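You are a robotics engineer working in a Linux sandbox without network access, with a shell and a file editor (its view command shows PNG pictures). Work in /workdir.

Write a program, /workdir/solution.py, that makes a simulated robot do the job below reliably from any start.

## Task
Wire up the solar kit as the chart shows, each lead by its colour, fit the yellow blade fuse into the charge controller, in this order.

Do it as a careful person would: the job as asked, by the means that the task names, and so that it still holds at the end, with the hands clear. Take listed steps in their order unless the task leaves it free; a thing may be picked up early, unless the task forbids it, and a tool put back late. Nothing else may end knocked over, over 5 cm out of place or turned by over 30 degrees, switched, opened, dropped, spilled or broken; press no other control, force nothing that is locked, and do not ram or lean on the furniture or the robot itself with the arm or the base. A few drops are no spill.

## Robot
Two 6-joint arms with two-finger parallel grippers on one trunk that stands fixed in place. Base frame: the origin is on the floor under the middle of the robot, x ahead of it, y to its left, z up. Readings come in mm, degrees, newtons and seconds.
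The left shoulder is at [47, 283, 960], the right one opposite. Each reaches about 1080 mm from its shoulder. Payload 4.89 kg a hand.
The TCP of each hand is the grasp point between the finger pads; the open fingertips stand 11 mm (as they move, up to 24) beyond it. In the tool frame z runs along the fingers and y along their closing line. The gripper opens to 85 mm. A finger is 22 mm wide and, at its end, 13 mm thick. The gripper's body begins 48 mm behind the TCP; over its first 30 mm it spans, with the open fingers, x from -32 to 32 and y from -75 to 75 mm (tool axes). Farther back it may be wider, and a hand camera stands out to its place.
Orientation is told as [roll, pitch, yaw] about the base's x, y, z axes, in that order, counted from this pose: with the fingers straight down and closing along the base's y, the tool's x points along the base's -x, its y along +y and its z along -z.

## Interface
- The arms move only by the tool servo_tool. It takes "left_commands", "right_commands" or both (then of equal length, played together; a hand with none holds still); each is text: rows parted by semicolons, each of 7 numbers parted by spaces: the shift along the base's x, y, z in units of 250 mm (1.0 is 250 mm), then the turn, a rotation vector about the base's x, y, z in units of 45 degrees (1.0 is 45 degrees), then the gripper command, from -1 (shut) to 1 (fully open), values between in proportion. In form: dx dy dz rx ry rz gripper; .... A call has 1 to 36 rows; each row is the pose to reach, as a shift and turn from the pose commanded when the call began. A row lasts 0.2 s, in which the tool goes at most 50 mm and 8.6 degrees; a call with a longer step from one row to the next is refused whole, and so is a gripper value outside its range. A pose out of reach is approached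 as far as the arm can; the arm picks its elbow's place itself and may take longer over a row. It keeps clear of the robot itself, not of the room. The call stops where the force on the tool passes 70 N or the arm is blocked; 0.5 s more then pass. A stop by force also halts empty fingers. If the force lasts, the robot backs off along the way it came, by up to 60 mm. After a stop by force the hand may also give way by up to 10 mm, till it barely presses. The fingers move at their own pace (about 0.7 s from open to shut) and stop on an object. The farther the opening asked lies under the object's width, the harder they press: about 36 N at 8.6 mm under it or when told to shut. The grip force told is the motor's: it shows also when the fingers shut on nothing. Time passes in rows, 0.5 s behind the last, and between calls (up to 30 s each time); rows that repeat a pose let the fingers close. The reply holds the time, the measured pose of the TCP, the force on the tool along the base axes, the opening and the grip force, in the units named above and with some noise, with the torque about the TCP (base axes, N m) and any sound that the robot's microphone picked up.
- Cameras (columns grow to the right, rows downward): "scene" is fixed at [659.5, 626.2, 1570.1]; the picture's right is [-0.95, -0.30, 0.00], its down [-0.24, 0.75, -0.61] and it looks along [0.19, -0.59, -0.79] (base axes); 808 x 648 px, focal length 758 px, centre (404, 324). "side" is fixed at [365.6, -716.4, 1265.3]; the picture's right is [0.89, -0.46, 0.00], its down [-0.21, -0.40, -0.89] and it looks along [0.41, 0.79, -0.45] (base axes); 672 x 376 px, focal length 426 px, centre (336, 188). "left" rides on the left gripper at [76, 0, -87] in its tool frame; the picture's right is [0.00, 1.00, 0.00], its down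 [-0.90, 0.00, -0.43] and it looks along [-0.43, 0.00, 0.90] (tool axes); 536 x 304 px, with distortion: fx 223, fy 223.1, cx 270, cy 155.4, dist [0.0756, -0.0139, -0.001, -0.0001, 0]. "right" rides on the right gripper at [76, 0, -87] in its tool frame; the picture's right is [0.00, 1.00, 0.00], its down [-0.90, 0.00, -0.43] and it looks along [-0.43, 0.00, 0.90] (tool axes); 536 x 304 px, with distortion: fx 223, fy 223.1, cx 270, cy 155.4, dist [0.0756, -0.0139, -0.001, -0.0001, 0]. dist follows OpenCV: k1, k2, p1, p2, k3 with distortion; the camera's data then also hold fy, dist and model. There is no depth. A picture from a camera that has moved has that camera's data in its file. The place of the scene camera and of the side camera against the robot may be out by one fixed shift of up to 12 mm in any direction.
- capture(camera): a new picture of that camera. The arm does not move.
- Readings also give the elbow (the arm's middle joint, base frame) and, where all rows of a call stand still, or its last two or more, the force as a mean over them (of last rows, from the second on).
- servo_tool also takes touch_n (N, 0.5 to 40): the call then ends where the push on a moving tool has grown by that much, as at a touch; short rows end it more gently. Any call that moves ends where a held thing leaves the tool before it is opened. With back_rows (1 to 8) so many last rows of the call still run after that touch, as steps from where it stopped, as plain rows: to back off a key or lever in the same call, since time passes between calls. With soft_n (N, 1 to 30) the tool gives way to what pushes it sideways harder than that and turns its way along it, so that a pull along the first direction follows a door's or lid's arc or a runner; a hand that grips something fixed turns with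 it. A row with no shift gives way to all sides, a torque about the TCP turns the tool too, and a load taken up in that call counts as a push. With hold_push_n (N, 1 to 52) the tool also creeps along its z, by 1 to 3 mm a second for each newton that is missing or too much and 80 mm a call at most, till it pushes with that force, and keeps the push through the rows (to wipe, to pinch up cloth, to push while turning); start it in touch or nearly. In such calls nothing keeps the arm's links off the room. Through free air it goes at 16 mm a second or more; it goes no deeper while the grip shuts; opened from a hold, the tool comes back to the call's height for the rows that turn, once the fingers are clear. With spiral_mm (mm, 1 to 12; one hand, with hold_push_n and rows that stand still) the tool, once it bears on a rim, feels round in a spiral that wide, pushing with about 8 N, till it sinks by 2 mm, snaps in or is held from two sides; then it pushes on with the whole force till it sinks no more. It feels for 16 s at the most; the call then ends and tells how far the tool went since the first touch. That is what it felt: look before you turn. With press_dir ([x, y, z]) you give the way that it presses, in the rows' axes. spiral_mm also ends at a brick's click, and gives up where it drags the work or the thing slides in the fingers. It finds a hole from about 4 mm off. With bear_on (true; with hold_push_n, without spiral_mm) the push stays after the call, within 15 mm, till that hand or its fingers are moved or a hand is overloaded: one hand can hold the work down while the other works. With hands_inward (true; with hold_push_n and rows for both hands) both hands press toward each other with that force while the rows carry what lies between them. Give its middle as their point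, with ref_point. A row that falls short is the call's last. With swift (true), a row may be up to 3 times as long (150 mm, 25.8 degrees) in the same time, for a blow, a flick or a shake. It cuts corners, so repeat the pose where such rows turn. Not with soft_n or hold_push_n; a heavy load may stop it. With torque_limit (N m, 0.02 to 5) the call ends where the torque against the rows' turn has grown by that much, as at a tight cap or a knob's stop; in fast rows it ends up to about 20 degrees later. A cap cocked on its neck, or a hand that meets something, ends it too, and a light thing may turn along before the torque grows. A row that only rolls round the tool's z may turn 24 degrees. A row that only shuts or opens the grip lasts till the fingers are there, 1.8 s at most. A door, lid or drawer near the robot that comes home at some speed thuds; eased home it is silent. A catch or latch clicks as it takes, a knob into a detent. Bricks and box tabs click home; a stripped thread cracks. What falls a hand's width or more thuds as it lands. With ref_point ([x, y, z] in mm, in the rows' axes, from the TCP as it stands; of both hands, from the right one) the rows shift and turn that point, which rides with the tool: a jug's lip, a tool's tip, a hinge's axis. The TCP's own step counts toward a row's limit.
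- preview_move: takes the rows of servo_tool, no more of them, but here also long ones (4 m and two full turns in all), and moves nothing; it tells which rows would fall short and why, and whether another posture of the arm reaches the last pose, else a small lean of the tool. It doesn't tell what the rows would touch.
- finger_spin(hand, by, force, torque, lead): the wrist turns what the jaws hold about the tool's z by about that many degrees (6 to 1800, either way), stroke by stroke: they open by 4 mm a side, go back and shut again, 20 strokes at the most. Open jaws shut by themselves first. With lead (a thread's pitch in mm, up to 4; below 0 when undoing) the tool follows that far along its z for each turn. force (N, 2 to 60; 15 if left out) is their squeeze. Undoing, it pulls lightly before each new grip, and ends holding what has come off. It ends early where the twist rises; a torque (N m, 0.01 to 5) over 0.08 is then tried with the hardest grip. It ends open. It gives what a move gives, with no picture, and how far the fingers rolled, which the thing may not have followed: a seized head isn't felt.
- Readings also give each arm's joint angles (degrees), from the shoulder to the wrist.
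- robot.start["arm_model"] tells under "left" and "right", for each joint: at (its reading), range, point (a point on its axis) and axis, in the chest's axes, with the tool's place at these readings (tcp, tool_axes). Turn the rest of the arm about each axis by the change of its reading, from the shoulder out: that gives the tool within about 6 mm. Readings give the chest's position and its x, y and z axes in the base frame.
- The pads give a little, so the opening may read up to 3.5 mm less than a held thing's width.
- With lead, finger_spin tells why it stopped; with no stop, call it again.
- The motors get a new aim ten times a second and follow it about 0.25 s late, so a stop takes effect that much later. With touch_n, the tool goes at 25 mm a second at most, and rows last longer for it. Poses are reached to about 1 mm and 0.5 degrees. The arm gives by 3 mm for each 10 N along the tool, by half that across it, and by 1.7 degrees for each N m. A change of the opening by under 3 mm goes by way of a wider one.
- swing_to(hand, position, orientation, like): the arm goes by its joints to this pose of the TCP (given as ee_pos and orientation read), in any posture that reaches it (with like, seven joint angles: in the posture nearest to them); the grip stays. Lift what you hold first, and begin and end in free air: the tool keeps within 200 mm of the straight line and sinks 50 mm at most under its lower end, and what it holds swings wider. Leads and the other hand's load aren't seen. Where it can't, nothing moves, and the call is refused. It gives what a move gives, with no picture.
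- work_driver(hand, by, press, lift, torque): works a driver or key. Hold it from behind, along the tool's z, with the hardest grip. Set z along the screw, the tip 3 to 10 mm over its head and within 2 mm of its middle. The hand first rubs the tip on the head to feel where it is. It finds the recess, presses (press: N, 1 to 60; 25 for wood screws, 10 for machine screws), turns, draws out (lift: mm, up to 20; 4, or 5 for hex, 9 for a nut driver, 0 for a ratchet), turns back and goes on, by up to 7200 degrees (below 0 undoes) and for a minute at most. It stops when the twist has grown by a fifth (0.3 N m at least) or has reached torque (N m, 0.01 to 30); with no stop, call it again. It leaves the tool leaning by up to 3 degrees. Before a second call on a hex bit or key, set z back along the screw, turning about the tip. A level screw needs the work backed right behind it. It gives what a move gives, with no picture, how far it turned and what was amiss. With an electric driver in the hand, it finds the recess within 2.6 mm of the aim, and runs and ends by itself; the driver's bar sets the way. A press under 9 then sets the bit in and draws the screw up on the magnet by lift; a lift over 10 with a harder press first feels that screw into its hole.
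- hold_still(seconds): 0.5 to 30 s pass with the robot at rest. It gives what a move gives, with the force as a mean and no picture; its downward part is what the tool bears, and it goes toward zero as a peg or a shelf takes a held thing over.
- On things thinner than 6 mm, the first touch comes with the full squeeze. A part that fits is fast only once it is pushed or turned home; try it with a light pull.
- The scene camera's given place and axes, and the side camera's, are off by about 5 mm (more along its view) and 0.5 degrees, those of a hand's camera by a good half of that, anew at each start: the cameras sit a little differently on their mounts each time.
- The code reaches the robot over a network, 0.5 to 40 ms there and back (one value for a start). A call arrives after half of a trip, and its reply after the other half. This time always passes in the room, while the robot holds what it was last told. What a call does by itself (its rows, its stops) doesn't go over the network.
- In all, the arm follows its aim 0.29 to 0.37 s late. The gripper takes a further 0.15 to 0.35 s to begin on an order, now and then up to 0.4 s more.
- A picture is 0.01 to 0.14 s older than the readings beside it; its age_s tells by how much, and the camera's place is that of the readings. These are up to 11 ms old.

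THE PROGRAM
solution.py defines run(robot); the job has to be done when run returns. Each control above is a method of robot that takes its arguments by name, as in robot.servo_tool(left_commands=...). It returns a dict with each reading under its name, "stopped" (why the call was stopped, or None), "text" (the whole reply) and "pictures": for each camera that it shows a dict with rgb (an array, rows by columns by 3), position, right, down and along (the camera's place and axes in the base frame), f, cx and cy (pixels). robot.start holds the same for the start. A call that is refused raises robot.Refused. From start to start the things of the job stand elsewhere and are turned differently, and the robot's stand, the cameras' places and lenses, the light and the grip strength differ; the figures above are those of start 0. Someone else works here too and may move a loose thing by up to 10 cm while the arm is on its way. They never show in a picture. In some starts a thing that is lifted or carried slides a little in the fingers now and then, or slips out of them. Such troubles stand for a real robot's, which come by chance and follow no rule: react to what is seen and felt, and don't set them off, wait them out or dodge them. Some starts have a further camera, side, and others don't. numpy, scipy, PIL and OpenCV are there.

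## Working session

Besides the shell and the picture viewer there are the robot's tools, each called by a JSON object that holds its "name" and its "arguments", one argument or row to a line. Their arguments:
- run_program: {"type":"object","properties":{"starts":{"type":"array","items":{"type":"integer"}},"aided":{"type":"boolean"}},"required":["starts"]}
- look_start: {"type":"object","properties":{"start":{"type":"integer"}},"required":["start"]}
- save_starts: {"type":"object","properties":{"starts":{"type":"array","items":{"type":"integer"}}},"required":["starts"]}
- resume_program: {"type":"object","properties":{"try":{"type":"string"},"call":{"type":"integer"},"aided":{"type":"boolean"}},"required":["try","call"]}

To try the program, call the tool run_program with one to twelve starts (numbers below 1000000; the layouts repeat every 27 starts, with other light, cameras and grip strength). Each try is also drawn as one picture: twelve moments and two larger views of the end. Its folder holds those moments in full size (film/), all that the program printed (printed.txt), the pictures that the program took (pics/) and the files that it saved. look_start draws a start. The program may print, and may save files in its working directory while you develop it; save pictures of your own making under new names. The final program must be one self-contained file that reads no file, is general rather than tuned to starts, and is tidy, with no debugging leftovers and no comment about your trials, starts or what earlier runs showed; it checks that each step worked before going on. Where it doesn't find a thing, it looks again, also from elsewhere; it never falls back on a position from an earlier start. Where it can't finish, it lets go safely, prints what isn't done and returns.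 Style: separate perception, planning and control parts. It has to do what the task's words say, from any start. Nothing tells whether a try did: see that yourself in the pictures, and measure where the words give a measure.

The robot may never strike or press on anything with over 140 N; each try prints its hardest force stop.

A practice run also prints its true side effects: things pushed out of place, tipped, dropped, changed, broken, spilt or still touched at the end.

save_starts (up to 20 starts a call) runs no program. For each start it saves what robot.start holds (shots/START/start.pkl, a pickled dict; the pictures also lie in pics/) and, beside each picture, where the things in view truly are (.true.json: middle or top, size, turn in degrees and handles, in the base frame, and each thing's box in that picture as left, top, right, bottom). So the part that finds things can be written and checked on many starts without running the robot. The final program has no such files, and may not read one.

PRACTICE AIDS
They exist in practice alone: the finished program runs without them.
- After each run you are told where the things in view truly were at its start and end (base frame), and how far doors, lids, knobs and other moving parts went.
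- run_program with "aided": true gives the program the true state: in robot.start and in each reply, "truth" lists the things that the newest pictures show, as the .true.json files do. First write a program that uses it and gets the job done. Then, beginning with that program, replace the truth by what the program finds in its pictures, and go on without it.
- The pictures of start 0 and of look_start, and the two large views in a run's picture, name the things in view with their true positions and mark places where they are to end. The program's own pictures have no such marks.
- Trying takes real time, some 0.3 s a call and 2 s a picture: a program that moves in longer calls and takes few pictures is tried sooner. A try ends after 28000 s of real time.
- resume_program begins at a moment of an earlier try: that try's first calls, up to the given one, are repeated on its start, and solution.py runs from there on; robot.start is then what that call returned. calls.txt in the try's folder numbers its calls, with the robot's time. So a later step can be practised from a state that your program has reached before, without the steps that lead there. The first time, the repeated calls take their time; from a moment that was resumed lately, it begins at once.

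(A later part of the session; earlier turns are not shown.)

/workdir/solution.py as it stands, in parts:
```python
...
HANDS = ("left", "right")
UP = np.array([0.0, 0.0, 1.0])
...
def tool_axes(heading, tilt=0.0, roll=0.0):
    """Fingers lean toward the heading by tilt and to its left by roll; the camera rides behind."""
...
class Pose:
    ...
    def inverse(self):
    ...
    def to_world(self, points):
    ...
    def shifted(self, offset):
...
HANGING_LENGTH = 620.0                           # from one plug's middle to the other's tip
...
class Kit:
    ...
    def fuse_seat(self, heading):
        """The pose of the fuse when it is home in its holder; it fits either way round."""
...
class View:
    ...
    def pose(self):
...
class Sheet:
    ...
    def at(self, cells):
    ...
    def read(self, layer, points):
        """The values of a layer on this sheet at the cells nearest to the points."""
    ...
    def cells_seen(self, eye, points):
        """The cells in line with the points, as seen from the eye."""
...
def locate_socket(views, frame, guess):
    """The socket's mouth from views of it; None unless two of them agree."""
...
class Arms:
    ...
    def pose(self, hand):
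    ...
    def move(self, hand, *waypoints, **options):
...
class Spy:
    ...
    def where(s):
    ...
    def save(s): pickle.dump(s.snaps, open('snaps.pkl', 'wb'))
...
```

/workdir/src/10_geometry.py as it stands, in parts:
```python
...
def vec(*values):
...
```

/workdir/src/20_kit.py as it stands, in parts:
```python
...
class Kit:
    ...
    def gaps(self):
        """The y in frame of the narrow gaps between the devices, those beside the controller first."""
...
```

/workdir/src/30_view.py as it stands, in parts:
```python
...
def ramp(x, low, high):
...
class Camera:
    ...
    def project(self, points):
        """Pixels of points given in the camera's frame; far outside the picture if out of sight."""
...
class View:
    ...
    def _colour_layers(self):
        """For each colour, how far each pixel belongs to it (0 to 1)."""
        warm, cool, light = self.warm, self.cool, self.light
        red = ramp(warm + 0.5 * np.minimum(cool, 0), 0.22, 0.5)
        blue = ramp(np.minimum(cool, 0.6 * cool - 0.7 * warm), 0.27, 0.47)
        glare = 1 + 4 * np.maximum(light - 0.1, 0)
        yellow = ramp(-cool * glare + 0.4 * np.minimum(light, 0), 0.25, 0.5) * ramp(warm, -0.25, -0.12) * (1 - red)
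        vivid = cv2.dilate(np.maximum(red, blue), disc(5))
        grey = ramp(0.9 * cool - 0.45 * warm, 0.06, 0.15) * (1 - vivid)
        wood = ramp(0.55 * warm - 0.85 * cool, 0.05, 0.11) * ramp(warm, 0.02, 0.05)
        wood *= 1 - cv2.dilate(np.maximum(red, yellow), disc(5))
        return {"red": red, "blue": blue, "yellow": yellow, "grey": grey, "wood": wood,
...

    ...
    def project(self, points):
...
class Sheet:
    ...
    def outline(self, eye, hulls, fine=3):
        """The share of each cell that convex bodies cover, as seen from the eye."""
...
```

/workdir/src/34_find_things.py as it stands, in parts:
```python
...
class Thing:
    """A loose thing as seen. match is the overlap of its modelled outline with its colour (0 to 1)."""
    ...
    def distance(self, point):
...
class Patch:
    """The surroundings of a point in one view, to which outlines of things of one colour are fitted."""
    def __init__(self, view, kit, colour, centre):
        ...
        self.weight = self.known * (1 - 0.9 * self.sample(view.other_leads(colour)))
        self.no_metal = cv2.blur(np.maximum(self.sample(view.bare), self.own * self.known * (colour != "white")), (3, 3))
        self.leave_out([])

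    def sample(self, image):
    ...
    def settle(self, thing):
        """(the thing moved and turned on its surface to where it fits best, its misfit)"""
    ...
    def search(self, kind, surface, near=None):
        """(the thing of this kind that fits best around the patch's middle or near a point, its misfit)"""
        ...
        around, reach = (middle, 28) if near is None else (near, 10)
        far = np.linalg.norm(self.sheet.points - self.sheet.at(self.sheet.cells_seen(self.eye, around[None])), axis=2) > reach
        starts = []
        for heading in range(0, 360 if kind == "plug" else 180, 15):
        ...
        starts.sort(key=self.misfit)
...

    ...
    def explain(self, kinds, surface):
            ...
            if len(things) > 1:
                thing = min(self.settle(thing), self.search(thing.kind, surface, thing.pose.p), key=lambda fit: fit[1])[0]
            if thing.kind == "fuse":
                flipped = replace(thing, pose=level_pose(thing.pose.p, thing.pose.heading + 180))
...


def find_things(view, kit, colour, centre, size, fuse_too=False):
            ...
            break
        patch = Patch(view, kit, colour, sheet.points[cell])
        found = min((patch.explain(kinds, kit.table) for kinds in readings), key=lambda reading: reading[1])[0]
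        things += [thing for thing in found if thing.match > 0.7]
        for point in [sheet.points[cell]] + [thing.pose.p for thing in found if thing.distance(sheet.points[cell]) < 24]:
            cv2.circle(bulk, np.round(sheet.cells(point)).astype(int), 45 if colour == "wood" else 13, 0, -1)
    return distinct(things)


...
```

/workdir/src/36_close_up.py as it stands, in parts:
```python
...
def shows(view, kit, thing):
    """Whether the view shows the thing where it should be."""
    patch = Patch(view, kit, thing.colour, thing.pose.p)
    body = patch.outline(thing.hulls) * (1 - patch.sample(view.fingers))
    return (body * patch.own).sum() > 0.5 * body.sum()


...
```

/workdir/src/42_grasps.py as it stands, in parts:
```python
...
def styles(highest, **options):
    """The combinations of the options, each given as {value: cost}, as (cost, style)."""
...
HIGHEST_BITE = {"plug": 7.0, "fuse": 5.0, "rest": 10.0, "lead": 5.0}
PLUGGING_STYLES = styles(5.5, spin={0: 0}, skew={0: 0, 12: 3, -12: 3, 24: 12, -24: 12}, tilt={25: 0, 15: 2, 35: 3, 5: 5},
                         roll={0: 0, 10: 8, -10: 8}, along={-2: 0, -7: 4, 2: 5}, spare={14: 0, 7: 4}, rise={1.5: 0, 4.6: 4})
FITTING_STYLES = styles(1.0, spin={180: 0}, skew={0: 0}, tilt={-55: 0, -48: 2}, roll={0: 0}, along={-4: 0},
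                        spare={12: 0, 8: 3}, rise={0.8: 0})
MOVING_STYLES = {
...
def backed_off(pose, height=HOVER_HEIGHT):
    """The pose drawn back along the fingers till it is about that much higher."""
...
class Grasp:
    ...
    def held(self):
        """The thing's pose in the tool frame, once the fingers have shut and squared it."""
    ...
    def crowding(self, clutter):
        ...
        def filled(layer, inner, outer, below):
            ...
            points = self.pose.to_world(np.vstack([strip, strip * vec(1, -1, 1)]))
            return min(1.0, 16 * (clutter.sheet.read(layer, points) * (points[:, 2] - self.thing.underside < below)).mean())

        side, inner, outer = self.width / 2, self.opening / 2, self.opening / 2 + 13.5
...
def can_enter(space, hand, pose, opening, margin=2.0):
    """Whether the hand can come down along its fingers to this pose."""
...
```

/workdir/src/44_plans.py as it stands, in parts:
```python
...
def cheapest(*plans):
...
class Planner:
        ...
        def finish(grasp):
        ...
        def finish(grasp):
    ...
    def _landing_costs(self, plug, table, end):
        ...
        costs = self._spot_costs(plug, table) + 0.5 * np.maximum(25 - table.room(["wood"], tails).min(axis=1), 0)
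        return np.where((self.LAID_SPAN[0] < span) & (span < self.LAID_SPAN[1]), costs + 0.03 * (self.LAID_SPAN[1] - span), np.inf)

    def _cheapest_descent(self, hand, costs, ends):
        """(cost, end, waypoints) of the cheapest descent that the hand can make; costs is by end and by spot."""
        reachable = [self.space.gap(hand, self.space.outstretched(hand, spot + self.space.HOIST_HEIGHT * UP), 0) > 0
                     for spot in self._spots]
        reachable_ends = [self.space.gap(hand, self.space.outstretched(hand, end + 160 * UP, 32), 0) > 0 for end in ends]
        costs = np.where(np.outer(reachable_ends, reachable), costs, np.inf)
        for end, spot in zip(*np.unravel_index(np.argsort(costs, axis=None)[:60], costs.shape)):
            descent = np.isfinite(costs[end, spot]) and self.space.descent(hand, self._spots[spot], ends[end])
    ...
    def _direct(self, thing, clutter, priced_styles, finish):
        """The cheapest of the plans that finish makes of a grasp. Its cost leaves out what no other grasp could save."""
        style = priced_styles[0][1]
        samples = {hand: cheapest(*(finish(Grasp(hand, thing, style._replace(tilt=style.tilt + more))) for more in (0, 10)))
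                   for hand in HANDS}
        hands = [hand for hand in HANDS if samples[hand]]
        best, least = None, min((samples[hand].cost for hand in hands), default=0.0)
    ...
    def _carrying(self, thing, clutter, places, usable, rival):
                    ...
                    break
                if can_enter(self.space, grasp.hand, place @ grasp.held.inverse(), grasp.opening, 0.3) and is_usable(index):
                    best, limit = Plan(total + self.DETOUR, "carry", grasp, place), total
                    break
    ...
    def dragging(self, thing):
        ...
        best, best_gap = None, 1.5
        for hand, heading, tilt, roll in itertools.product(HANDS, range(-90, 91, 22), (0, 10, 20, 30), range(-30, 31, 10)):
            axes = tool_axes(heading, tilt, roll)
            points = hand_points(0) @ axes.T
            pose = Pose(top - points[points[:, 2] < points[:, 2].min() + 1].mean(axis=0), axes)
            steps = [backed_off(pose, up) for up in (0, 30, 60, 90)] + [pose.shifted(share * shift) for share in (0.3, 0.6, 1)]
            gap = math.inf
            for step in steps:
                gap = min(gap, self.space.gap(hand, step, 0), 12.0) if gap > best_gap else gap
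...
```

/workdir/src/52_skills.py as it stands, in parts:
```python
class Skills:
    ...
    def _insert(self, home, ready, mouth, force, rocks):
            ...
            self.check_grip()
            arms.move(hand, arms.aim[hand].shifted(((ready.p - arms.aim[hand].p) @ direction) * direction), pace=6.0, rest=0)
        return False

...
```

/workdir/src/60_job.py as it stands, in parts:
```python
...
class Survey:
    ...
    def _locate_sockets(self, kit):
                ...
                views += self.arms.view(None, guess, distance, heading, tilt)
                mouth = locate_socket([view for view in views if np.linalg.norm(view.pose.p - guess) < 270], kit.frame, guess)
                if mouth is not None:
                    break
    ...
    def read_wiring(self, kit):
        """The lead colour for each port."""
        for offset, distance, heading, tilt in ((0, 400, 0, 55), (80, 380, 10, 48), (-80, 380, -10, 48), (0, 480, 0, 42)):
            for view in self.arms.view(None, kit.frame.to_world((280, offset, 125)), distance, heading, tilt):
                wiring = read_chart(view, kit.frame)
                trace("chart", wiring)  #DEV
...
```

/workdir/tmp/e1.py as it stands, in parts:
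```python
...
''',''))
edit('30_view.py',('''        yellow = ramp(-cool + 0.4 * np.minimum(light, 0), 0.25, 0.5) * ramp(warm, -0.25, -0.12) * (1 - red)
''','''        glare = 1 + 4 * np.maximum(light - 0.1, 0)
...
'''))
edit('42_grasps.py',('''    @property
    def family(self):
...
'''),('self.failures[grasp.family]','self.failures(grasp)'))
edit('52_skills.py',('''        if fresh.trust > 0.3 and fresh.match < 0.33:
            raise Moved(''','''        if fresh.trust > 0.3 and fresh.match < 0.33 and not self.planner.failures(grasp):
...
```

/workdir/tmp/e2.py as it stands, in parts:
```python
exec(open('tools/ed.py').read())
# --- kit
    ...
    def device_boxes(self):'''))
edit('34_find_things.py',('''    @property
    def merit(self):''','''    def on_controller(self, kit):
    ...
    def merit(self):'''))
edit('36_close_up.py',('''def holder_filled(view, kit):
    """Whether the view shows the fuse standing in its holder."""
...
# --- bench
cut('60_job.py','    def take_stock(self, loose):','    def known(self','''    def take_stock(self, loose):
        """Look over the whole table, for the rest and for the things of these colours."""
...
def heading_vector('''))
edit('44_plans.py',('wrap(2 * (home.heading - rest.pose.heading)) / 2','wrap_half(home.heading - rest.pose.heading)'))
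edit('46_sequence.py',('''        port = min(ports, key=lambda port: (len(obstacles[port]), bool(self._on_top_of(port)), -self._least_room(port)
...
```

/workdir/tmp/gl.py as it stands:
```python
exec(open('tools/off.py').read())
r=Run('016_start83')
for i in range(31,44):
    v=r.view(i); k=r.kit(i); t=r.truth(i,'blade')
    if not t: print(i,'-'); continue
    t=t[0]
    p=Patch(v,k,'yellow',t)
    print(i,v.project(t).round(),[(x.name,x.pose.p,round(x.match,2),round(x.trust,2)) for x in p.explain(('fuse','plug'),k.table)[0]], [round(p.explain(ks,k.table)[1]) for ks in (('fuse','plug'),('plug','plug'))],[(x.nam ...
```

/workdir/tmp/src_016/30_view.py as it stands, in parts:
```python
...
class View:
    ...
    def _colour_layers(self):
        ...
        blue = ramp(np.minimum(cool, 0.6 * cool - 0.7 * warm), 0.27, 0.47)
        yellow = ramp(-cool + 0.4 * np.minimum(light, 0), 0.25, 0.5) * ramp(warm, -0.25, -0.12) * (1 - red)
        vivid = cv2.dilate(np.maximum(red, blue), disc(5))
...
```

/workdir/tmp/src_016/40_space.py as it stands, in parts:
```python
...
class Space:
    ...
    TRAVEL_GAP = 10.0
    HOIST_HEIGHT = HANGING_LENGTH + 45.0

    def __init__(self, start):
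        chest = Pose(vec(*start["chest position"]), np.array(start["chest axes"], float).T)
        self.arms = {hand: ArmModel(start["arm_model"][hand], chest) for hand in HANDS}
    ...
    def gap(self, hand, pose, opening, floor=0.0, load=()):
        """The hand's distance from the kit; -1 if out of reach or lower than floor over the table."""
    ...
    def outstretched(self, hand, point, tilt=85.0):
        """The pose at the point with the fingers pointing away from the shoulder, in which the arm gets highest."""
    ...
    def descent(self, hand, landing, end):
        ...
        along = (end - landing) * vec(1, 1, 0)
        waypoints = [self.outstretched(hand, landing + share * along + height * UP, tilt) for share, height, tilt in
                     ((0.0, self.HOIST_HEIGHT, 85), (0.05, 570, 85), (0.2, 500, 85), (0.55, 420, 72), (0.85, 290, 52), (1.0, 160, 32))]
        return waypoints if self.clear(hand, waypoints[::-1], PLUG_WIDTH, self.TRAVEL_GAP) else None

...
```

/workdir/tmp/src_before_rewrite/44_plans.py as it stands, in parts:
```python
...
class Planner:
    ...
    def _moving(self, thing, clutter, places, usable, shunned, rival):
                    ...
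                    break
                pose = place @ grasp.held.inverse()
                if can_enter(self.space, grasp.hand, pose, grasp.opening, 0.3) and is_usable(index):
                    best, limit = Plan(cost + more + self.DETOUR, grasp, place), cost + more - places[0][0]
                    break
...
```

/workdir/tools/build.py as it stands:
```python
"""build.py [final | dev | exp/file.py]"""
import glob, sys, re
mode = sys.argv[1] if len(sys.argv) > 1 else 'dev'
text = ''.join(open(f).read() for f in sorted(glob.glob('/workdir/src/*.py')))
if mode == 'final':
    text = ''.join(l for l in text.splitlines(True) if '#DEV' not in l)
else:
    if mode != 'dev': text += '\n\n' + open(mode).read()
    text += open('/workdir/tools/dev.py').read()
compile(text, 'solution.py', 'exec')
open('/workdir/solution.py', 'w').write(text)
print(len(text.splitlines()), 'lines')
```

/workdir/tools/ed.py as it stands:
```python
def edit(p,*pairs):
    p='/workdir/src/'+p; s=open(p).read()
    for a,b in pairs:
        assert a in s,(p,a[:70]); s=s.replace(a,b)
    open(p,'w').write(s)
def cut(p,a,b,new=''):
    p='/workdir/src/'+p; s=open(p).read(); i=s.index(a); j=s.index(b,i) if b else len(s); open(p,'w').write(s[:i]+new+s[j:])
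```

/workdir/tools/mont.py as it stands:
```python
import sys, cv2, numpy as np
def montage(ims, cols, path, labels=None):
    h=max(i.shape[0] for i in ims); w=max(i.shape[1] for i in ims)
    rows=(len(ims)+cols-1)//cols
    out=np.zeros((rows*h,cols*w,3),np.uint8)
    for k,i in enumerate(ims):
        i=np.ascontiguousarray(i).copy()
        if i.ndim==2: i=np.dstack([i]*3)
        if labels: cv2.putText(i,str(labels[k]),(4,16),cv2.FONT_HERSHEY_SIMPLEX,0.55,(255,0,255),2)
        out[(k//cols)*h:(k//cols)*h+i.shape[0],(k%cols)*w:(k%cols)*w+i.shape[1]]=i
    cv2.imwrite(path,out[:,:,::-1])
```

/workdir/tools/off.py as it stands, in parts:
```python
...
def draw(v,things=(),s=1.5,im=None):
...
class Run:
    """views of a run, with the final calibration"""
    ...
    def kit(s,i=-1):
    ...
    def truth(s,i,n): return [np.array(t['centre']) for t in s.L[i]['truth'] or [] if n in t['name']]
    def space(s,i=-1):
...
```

```bash
cd /workdir; cat > tmp/e3.py <<'E'
exec(open('tools/ed.py').read())
edit('34_find_things.py',
('''        self.no_metal = cv2.blur(np.maximum(self.sample(view.bare), self.own * self.known * (colour != "white")), (3, 3))
''','''        coloured = self.own * self.known * (colour != "white")
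        self.no_metal = cv2.blur(np.maximum(self.sample(view.bare), coloured), (3, 3))
'''),
('''        far = np.linalg.norm(self.sheet.points - self.sheet.at(self.sheet.cells_seen(self.eye, around[None])), axis=2) > reach
''','''        around = self.sheet.at(self.sheet.cells_seen(self.eye, around[None]))
        far = np.linalg.norm(self.sheet.points - around, axis=2) > reach
'''),
('''                thing = min(self.settle(thing), self.search(thing.kind, surface, thing.pose.p), key=lambda fit: fit[1])[0]
''','''                fits = self.settle(thing), self.search(thing.kind, surface, thing.pose.p)
                thing = min(fits, key=lambda fit: fit[1])[0]
'''),
('''        patch = Patch(view, kit, colour, sheet.points[cell])
''','''        spot = sheet.points[cell]
        patch = Patch(view, kit, colour, spot)
'''),
('''        for point in [sheet.points[cell]] + [thing.pose.p for thing in found if thing.distance(sheet.points[cell]) < 24]:
''','''        for point in [spot] + [thing.pose.p for thing in found if thing.distance(spot) < 24]:
'''))
edit('40_space.py',('''        waypoints = [self.outstretched(hand, landing + share * along + height * UP, tilt) for share, height, tilt in
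                     ((0.0, self.HOIST_HEIGHT, 85), (0.05, 570, 85), (0.2, 500, 85), (0.55, 420, 72), (0.85, 290, 52), (1.0, 160, 32))]
''','''        waypoints = [self.outstretched(hand, landing + share * along + height * UP, tilt)
                     for share, height, tilt in self.DESCENT]
'''),('''    HOIST_HEIGHT = HANGING_LENGTH + 45.0
''','''    HOIST_HEIGHT = HANGING_LENGTH + 45.0
    # (share of the way, height, tilt) of the hand that lays a hanging lead down
    DESCENT = ((0, HOIST_HEIGHT, 85), (0.05, 570, 85), (0.2, 500, 85), (0.55, 420, 72), (0.85, 290, 52), (1, 160, 32))
'''))
edit('42_grasps.py',('''PLUGGING_STYLES = styles(5.5, spin={0: 0}, skew={0: 0, 12: 3, -12: 3, 24: 12, -24: 12}, tilt={25: 0, 15: 2, 35: 3, 5: 5},
                         roll={0: 0, 10: 8, -10: 8}, along={-2: 0, -7: 4, 2: 5}, spare={14: 0, 7: 4}, rise={1.5: 0, 4.6: 4})
''','''PLUGGING_STYLES = styles(5.5, spin={0: 0}, skew={0: 0, 12: 3, -12: 3, 24: 12, -24: 12},
                         tilt={25: 0, 15: 2, 35: 3, 5: 5}, roll={0: 0, 10: 8, -10: 8}, along={-2: 0, -7: 4, 2: 5},
                         spare={14: 0, 7: 4}, rise={1.5: 0, 4.6: 4})
'''),('''            return min(1.0, 16 * (clutter.sheet.read(layer, points) * (points[:, 2] - self.thing.underside < below)).mean())
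''','''            low = points[:, 2] - self.thing.underside < below
            return min(1.0, 16 * (clutter.sheet.read(layer, points) * low).mean())
'''))
edit('44_plans.py',('''        return np.where((self.LAID_SPAN[0] < span) & (span < self.LAID_SPAN[1]), costs + 0.03 * (self.LAID_SPAN[1] - span), np.inf)
''','''        shortest, longest = self.LAID_SPAN
        return np.where((shortest < span) & (span < longest), costs + 0.03 * (longest - span), np.inf)
'''),('''        reachable = [self.space.gap(hand, self.space.outstretched(hand, spot + self.space.HOIST_HEIGHT * UP), 0) > 0
                     for spot in self._spots]
        reachable_ends = [self.space.gap(hand, self.space.outstretched(hand, end + 160 * UP, 32), 0) > 0 for end in ends]
        costs = np.where(np.outer(reachable_ends, reachable), costs, np.inf)
''','''        def reachable(points, stage):
            _, height, tilt = self.space.DESCENT[stage]
            poses = [self.space.outstretched(hand, point + height * UP, tilt) for point in points]
            return [self.space.gap(hand, pose, 0) > 0 for pose in poses]

        costs = np.where(np.outer(reachable(ends, -1), reachable(self._spots, 0)), costs, np.inf)
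'''),('''        """The cheapest of the plans that finish makes of a grasp. Its cost leaves out what no other grasp could save."""
        style = priced_styles[0][1]
        samples = {hand: cheapest(*(finish(Grasp(hand, thing, style._replace(tilt=style.tilt + more))) for more in (0, 10)))
                   for hand in HANDS}
''','''        """The cheapest plan that finish makes of a grasp. Its cost leaves out what no other grasp could save."""
        best_style = priced_styles[0][1]
        typical = best_style, best_style._replace(tilt=best_style.tilt + 10)
        samples = {hand: cheapest(*(finish(Grasp(hand, thing, style)) for style in typical)) for hand in HANDS}
'''),('''                if can_enter(self.space, grasp.hand, place @ grasp.held.inverse(), grasp.opening, 0.3) and is_usable(index):
''','''                pose = place @ grasp.held.inverse()
                if can_enter(self.space, grasp.hand, pose, grasp.opening, 0.3) and is_usable(index):
'''),('''        for hand, heading, tilt, roll in itertools.product(HANDS, range(-90, 91, 22), (0, 10, 20, 30), range(-30, 31, 10)):
            axes = tool_axes(heading, tilt, roll)
''','''        for hand, *angles in itertools.product(HANDS, range(-90, 91, 22), (0, 10, 20, 30), range(-30, 31, 10)):
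            axes = tool_axes(*angles)
'''),('''            steps = [backed_off(pose, up) for up in (0, 30, 60, 90)] + [pose.shifted(share * shift) for share in (0.3, 0.6, 1)]
''','''            steps = [backed_off(pose, up) for up in (0, 30, 60, 90)]
            steps += [pose.shifted(share * shift) for share in (0.3, 0.6, 1)]
'''))
edit('52_skills.py',('''            arms.move(hand, arms.aim[hand].shifted(((ready.p - arms.aim[hand].p) @ direction) * direction), pace=6.0, rest=0)
''','''            depth = (arms.aim[hand].p - ready.p) @ direction
            arms.move(hand, arms.aim[hand].shifted(-depth * direction), pace=6.0, rest=0)
'''))
edit('60_job.py',('''                mouth = locate_socket([view for view in views if np.linalg.norm(view.pose.p - guess) < 270], kit.frame, guess)
''','''                near = [view for view in views if np.linalg.norm(view.pose.p - guess) < 270]
                mouth = locate_socket(near, kit.frame, guess)
'''),('''        for offset, distance, heading, tilt in ((0, 400, 0, 55), (80, 380, 10, 48), (-80, 380, -10, 48), (0, 480, 0, 42)):
            for view in self.arms.view(None, kit.frame.to_world((280, offset, 125)), distance, heading, tilt):
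''','''        for offset, *look in ((0, 400, 0, 55), (80, 380, 10, 48), (-80, 380, -10, 48), (0, 480, 0, 42)):
            for view in self.arms.view(None, kit.frame.to_world((280, offset, 125)), *look):
'''))
E
python3 tmp/e3.py; awk 'length>120{print FILENAME":"FNR": "$0}' src/*.py | grep -v DEV; python3 tools/build.py final; python3 -m pyflakes solution.py 2>&1 | head; python3 tmp/gl.py | head -8
cat > tmp/t1.py <<'E'
exec(open('tools/off.py').read())
r=Run('016_start85'); k=r.kit(); print(k.gaps())
f=Thing('fuse','yellow',k.fuse_seat(0))
for i in range(len(r.L)-8,len(r.L)): print(i,r.L[i]['name'][-25:],shows(r.view(i),k,f))
E
python3 tmp/t1.py
```

```text
2371 lines
python3.13: No module named pyflakes
31 [269. 148.] [('yellow fuse', array([ 842.9, -238.7,  744.2]), 0.9, 0.83)] [-479, -368] [('yellow fuse', 0.9)]
32 [275. 117.] [] [0, 0] []
33 [333. 128.] [('yellow fuse', array([ 835.9, -228.8,  744.2]), 0.91, 0.89)] [-540, -464] [('yellow fuse', 0.91)]
34 [269. 114.] [] [0, 0] []
35 [124. 128.] [('yellow fuse', array([ 836.1, -233.7,  744.2]), 0.89, 0.66)] [-472, -424] [('yellow fuse', 0.88)]
36 [273. 114.] [] [0, 0] []
37 [321. 225.] [] [0, 0] [('yellow plug', 0.88), ('yellow plug', 0.88)]
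38 [153. 226.] [] [0, 0] [('yellow plug', 0.86), ('yellow plug', 0.87)]
[np.float64(134.9044544265216), np.float64(-145.05562657036148), np.float64(-292.5370850724971), np.float64(304.8802345774015)]
80 fit_fuse>find>view False
81 _fuse>_carry_out>close_in False
82 fit_fuse>find>view False
83 se>find>_look_closer>view False
84 _fuse>_carry_out>close_in False
85 t_fuse>_insert>trace_hold False
86 view False
87 view False
```

```bash
cd /workdir; cat > tmp/t1.py <<'E'
exec(open('tools/off.py').read())
r=Run('016_start85'); k=r.kit()
f=Thing('fuse','yellow',k.fuse_seat(0))
ims=[draw(r.view(i),[f],1.4) for i in (86,87)]
r=Run('016_start83')
for i in (32,):
    v=r.view(i); u=v.project(r.truth(i,'blade')[0]+vec(4,0,3)).round().astype(int)
    c=lambda im: cv2.resize(im[u[1]-30:u[1]+31,u[0]-53:u[0]+54],(750,425),interpolation=cv2.INTER_NEAREST)
    ims+=[c(v.rgb),c(np.dstack([(v.layers['yellow']*255).astype('u1'),(v.bare*255).astype('u1'),(v.layers['wood']*255).astype('u1')]))]
    print(v.cool[u[1]-6:u[1]+7:3,u[0]-12:u[0]+13:4].round(2).tolist())
montage([cv2.resize(i,(750,425)) for i in ims],2,'tmp/a.png')
E
python3 tmp/t1.py
```

```text
[[-0.09000000357627869, -0.10000000149011612, -0.15000000596046448, -0.20999999344348907, -0.25999999046325684, -0.2800000011920929, -0.28999999165534973], [-0.09000000357627869, -0.10999999940395355, -0.1599999964237213, -0.2199999988079071, -0.25999999046325684, -0.33000001311302185, -0.3700000047683716], [-0.09000000357627869, -0.11999999731779099, -0.17000000178813934, -0.20999999344348907, -0.27000001072883606, -0.33000001311302185, -0.3400000035762787], [-0.09000000357627869, -0.11999999731779099, -0.17000000178813934, -0.2199999988079071, -0.27000001072883606, -0.33000001311302185, -0.49000000953674316], [-0.10999999940395355, -0.14000000059604645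, -0.18000000715255737, -0.23000000417232513, -0.25999999046325684, -0.3199999928474426, -0.5]]
```

View /workdir/tmp/a.png

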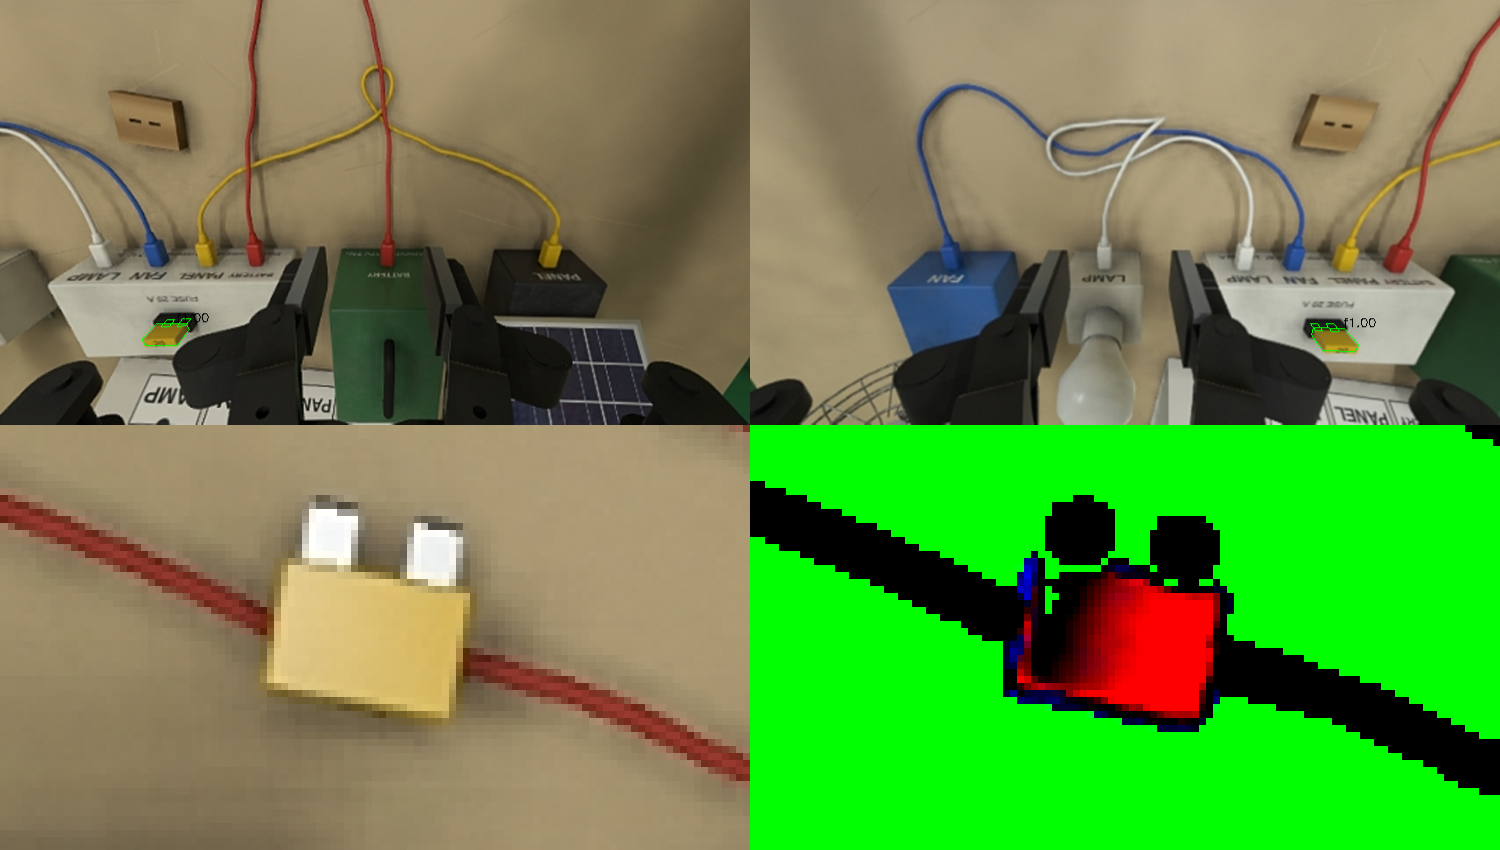

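```bash
cd /workdir; cat > tmp/e4.py <<'E'
exec(open('tools/ed.py').read())
edit('30_view.py',('''        glare = 1 + 4 * np.maximum(light - 0.1, 0)
        yellow = ramp(-cool * glare + 0.4''','''        yellow = ramp(-cool + 0.4'''))
E
python3 tmp/e4.py; cat > tmp/t1.py <<'E'
exec(open('tools/off.py').read())
for n in ('016_start85','016_start83','016_start81','016_start100','016_start102'):
  r=Run(n); k=r.kit()
  f=Thing('fuse','yellow',k.fuse_seat(0))
  for i in (len(r.L)-2,len(r.L)-1):
    v=r.view(i); p=Patch(v,k,'yellow',f.pose.p); o=p.outline(f.hulls); b=o*(1-p.sample(v.fingers)); u=v.project(f.pose.p).round().astype(int)
    print(n,i,'%.0f %.0f %.0f %.0f'%(o.sum(),b.sum(),(b*p.own).sum(),(o*p.own).sum()),v.rgb[u[1],u[0]],'%.2f %.2f %.2f'%(v.warm[u[1],u[0]],v.cool[u[1],u[0]],v.light[u[1],u[0]]))
E
python3 tmp/t1.py
```

```text
016_start85 86 223 0 0 182 [142 113  24] 0.10 -1.05 -0.08
016_start85 87 238 0 0 190 [147 122  26] 0.10 -1.15 -0.18
016_start83 114 230 0 0 180 [172 138  30] 0.10 -1.06 -0.07
016_start83 115 228 0 0 192 [136 108  23] 0.11 -1.09 -0.25
016_start81 91 229 0 0 184 [156 128  28] 0.09 -1.07 -0.04
016_start81 92 228 0 0 180 [152 117  26] 0.10 -1.10 -0.27
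016_start100 88 229 0 0 185 [150 124  29] 0.09 -1.01 -0.03
016_start100 89 231 0 0 191 [115  92  16] 0.11 -1.20 -0.50
016_start102 85 227 1 0 184 [166 132  29] 0.10 -1.05 -0.05
016_start102 86 227 0 0 187 [138 108  22] 0.10 -1.12 -0.21
```

```bash
cd /workdir; cat > tmp/e4.py <<'E'
exec(open('tools/ed.py').read())
edit('36_close_up.py',('''    body = patch.outline(thing.hulls) * (1 - patch.sample(view.fingers))
''','''    body = patch.outline(thing.hulls)
'''))
E
python3 tmp/e4.py; python3 tools/build.py dev; python3 -c "import ast;ast.parse(open('solution.py').read())"; cp -r src tmp/src_017; python3 -c "print([27*(10+3*i)+L for i,L in enumerate((12,16,1,10,23,24,25,26,6,14,3,18))])"
```

```text
2435 lines
[282, 367, 433, 523, 617, 699, 781, 863, 924, 1013, 1083, 1179]
```

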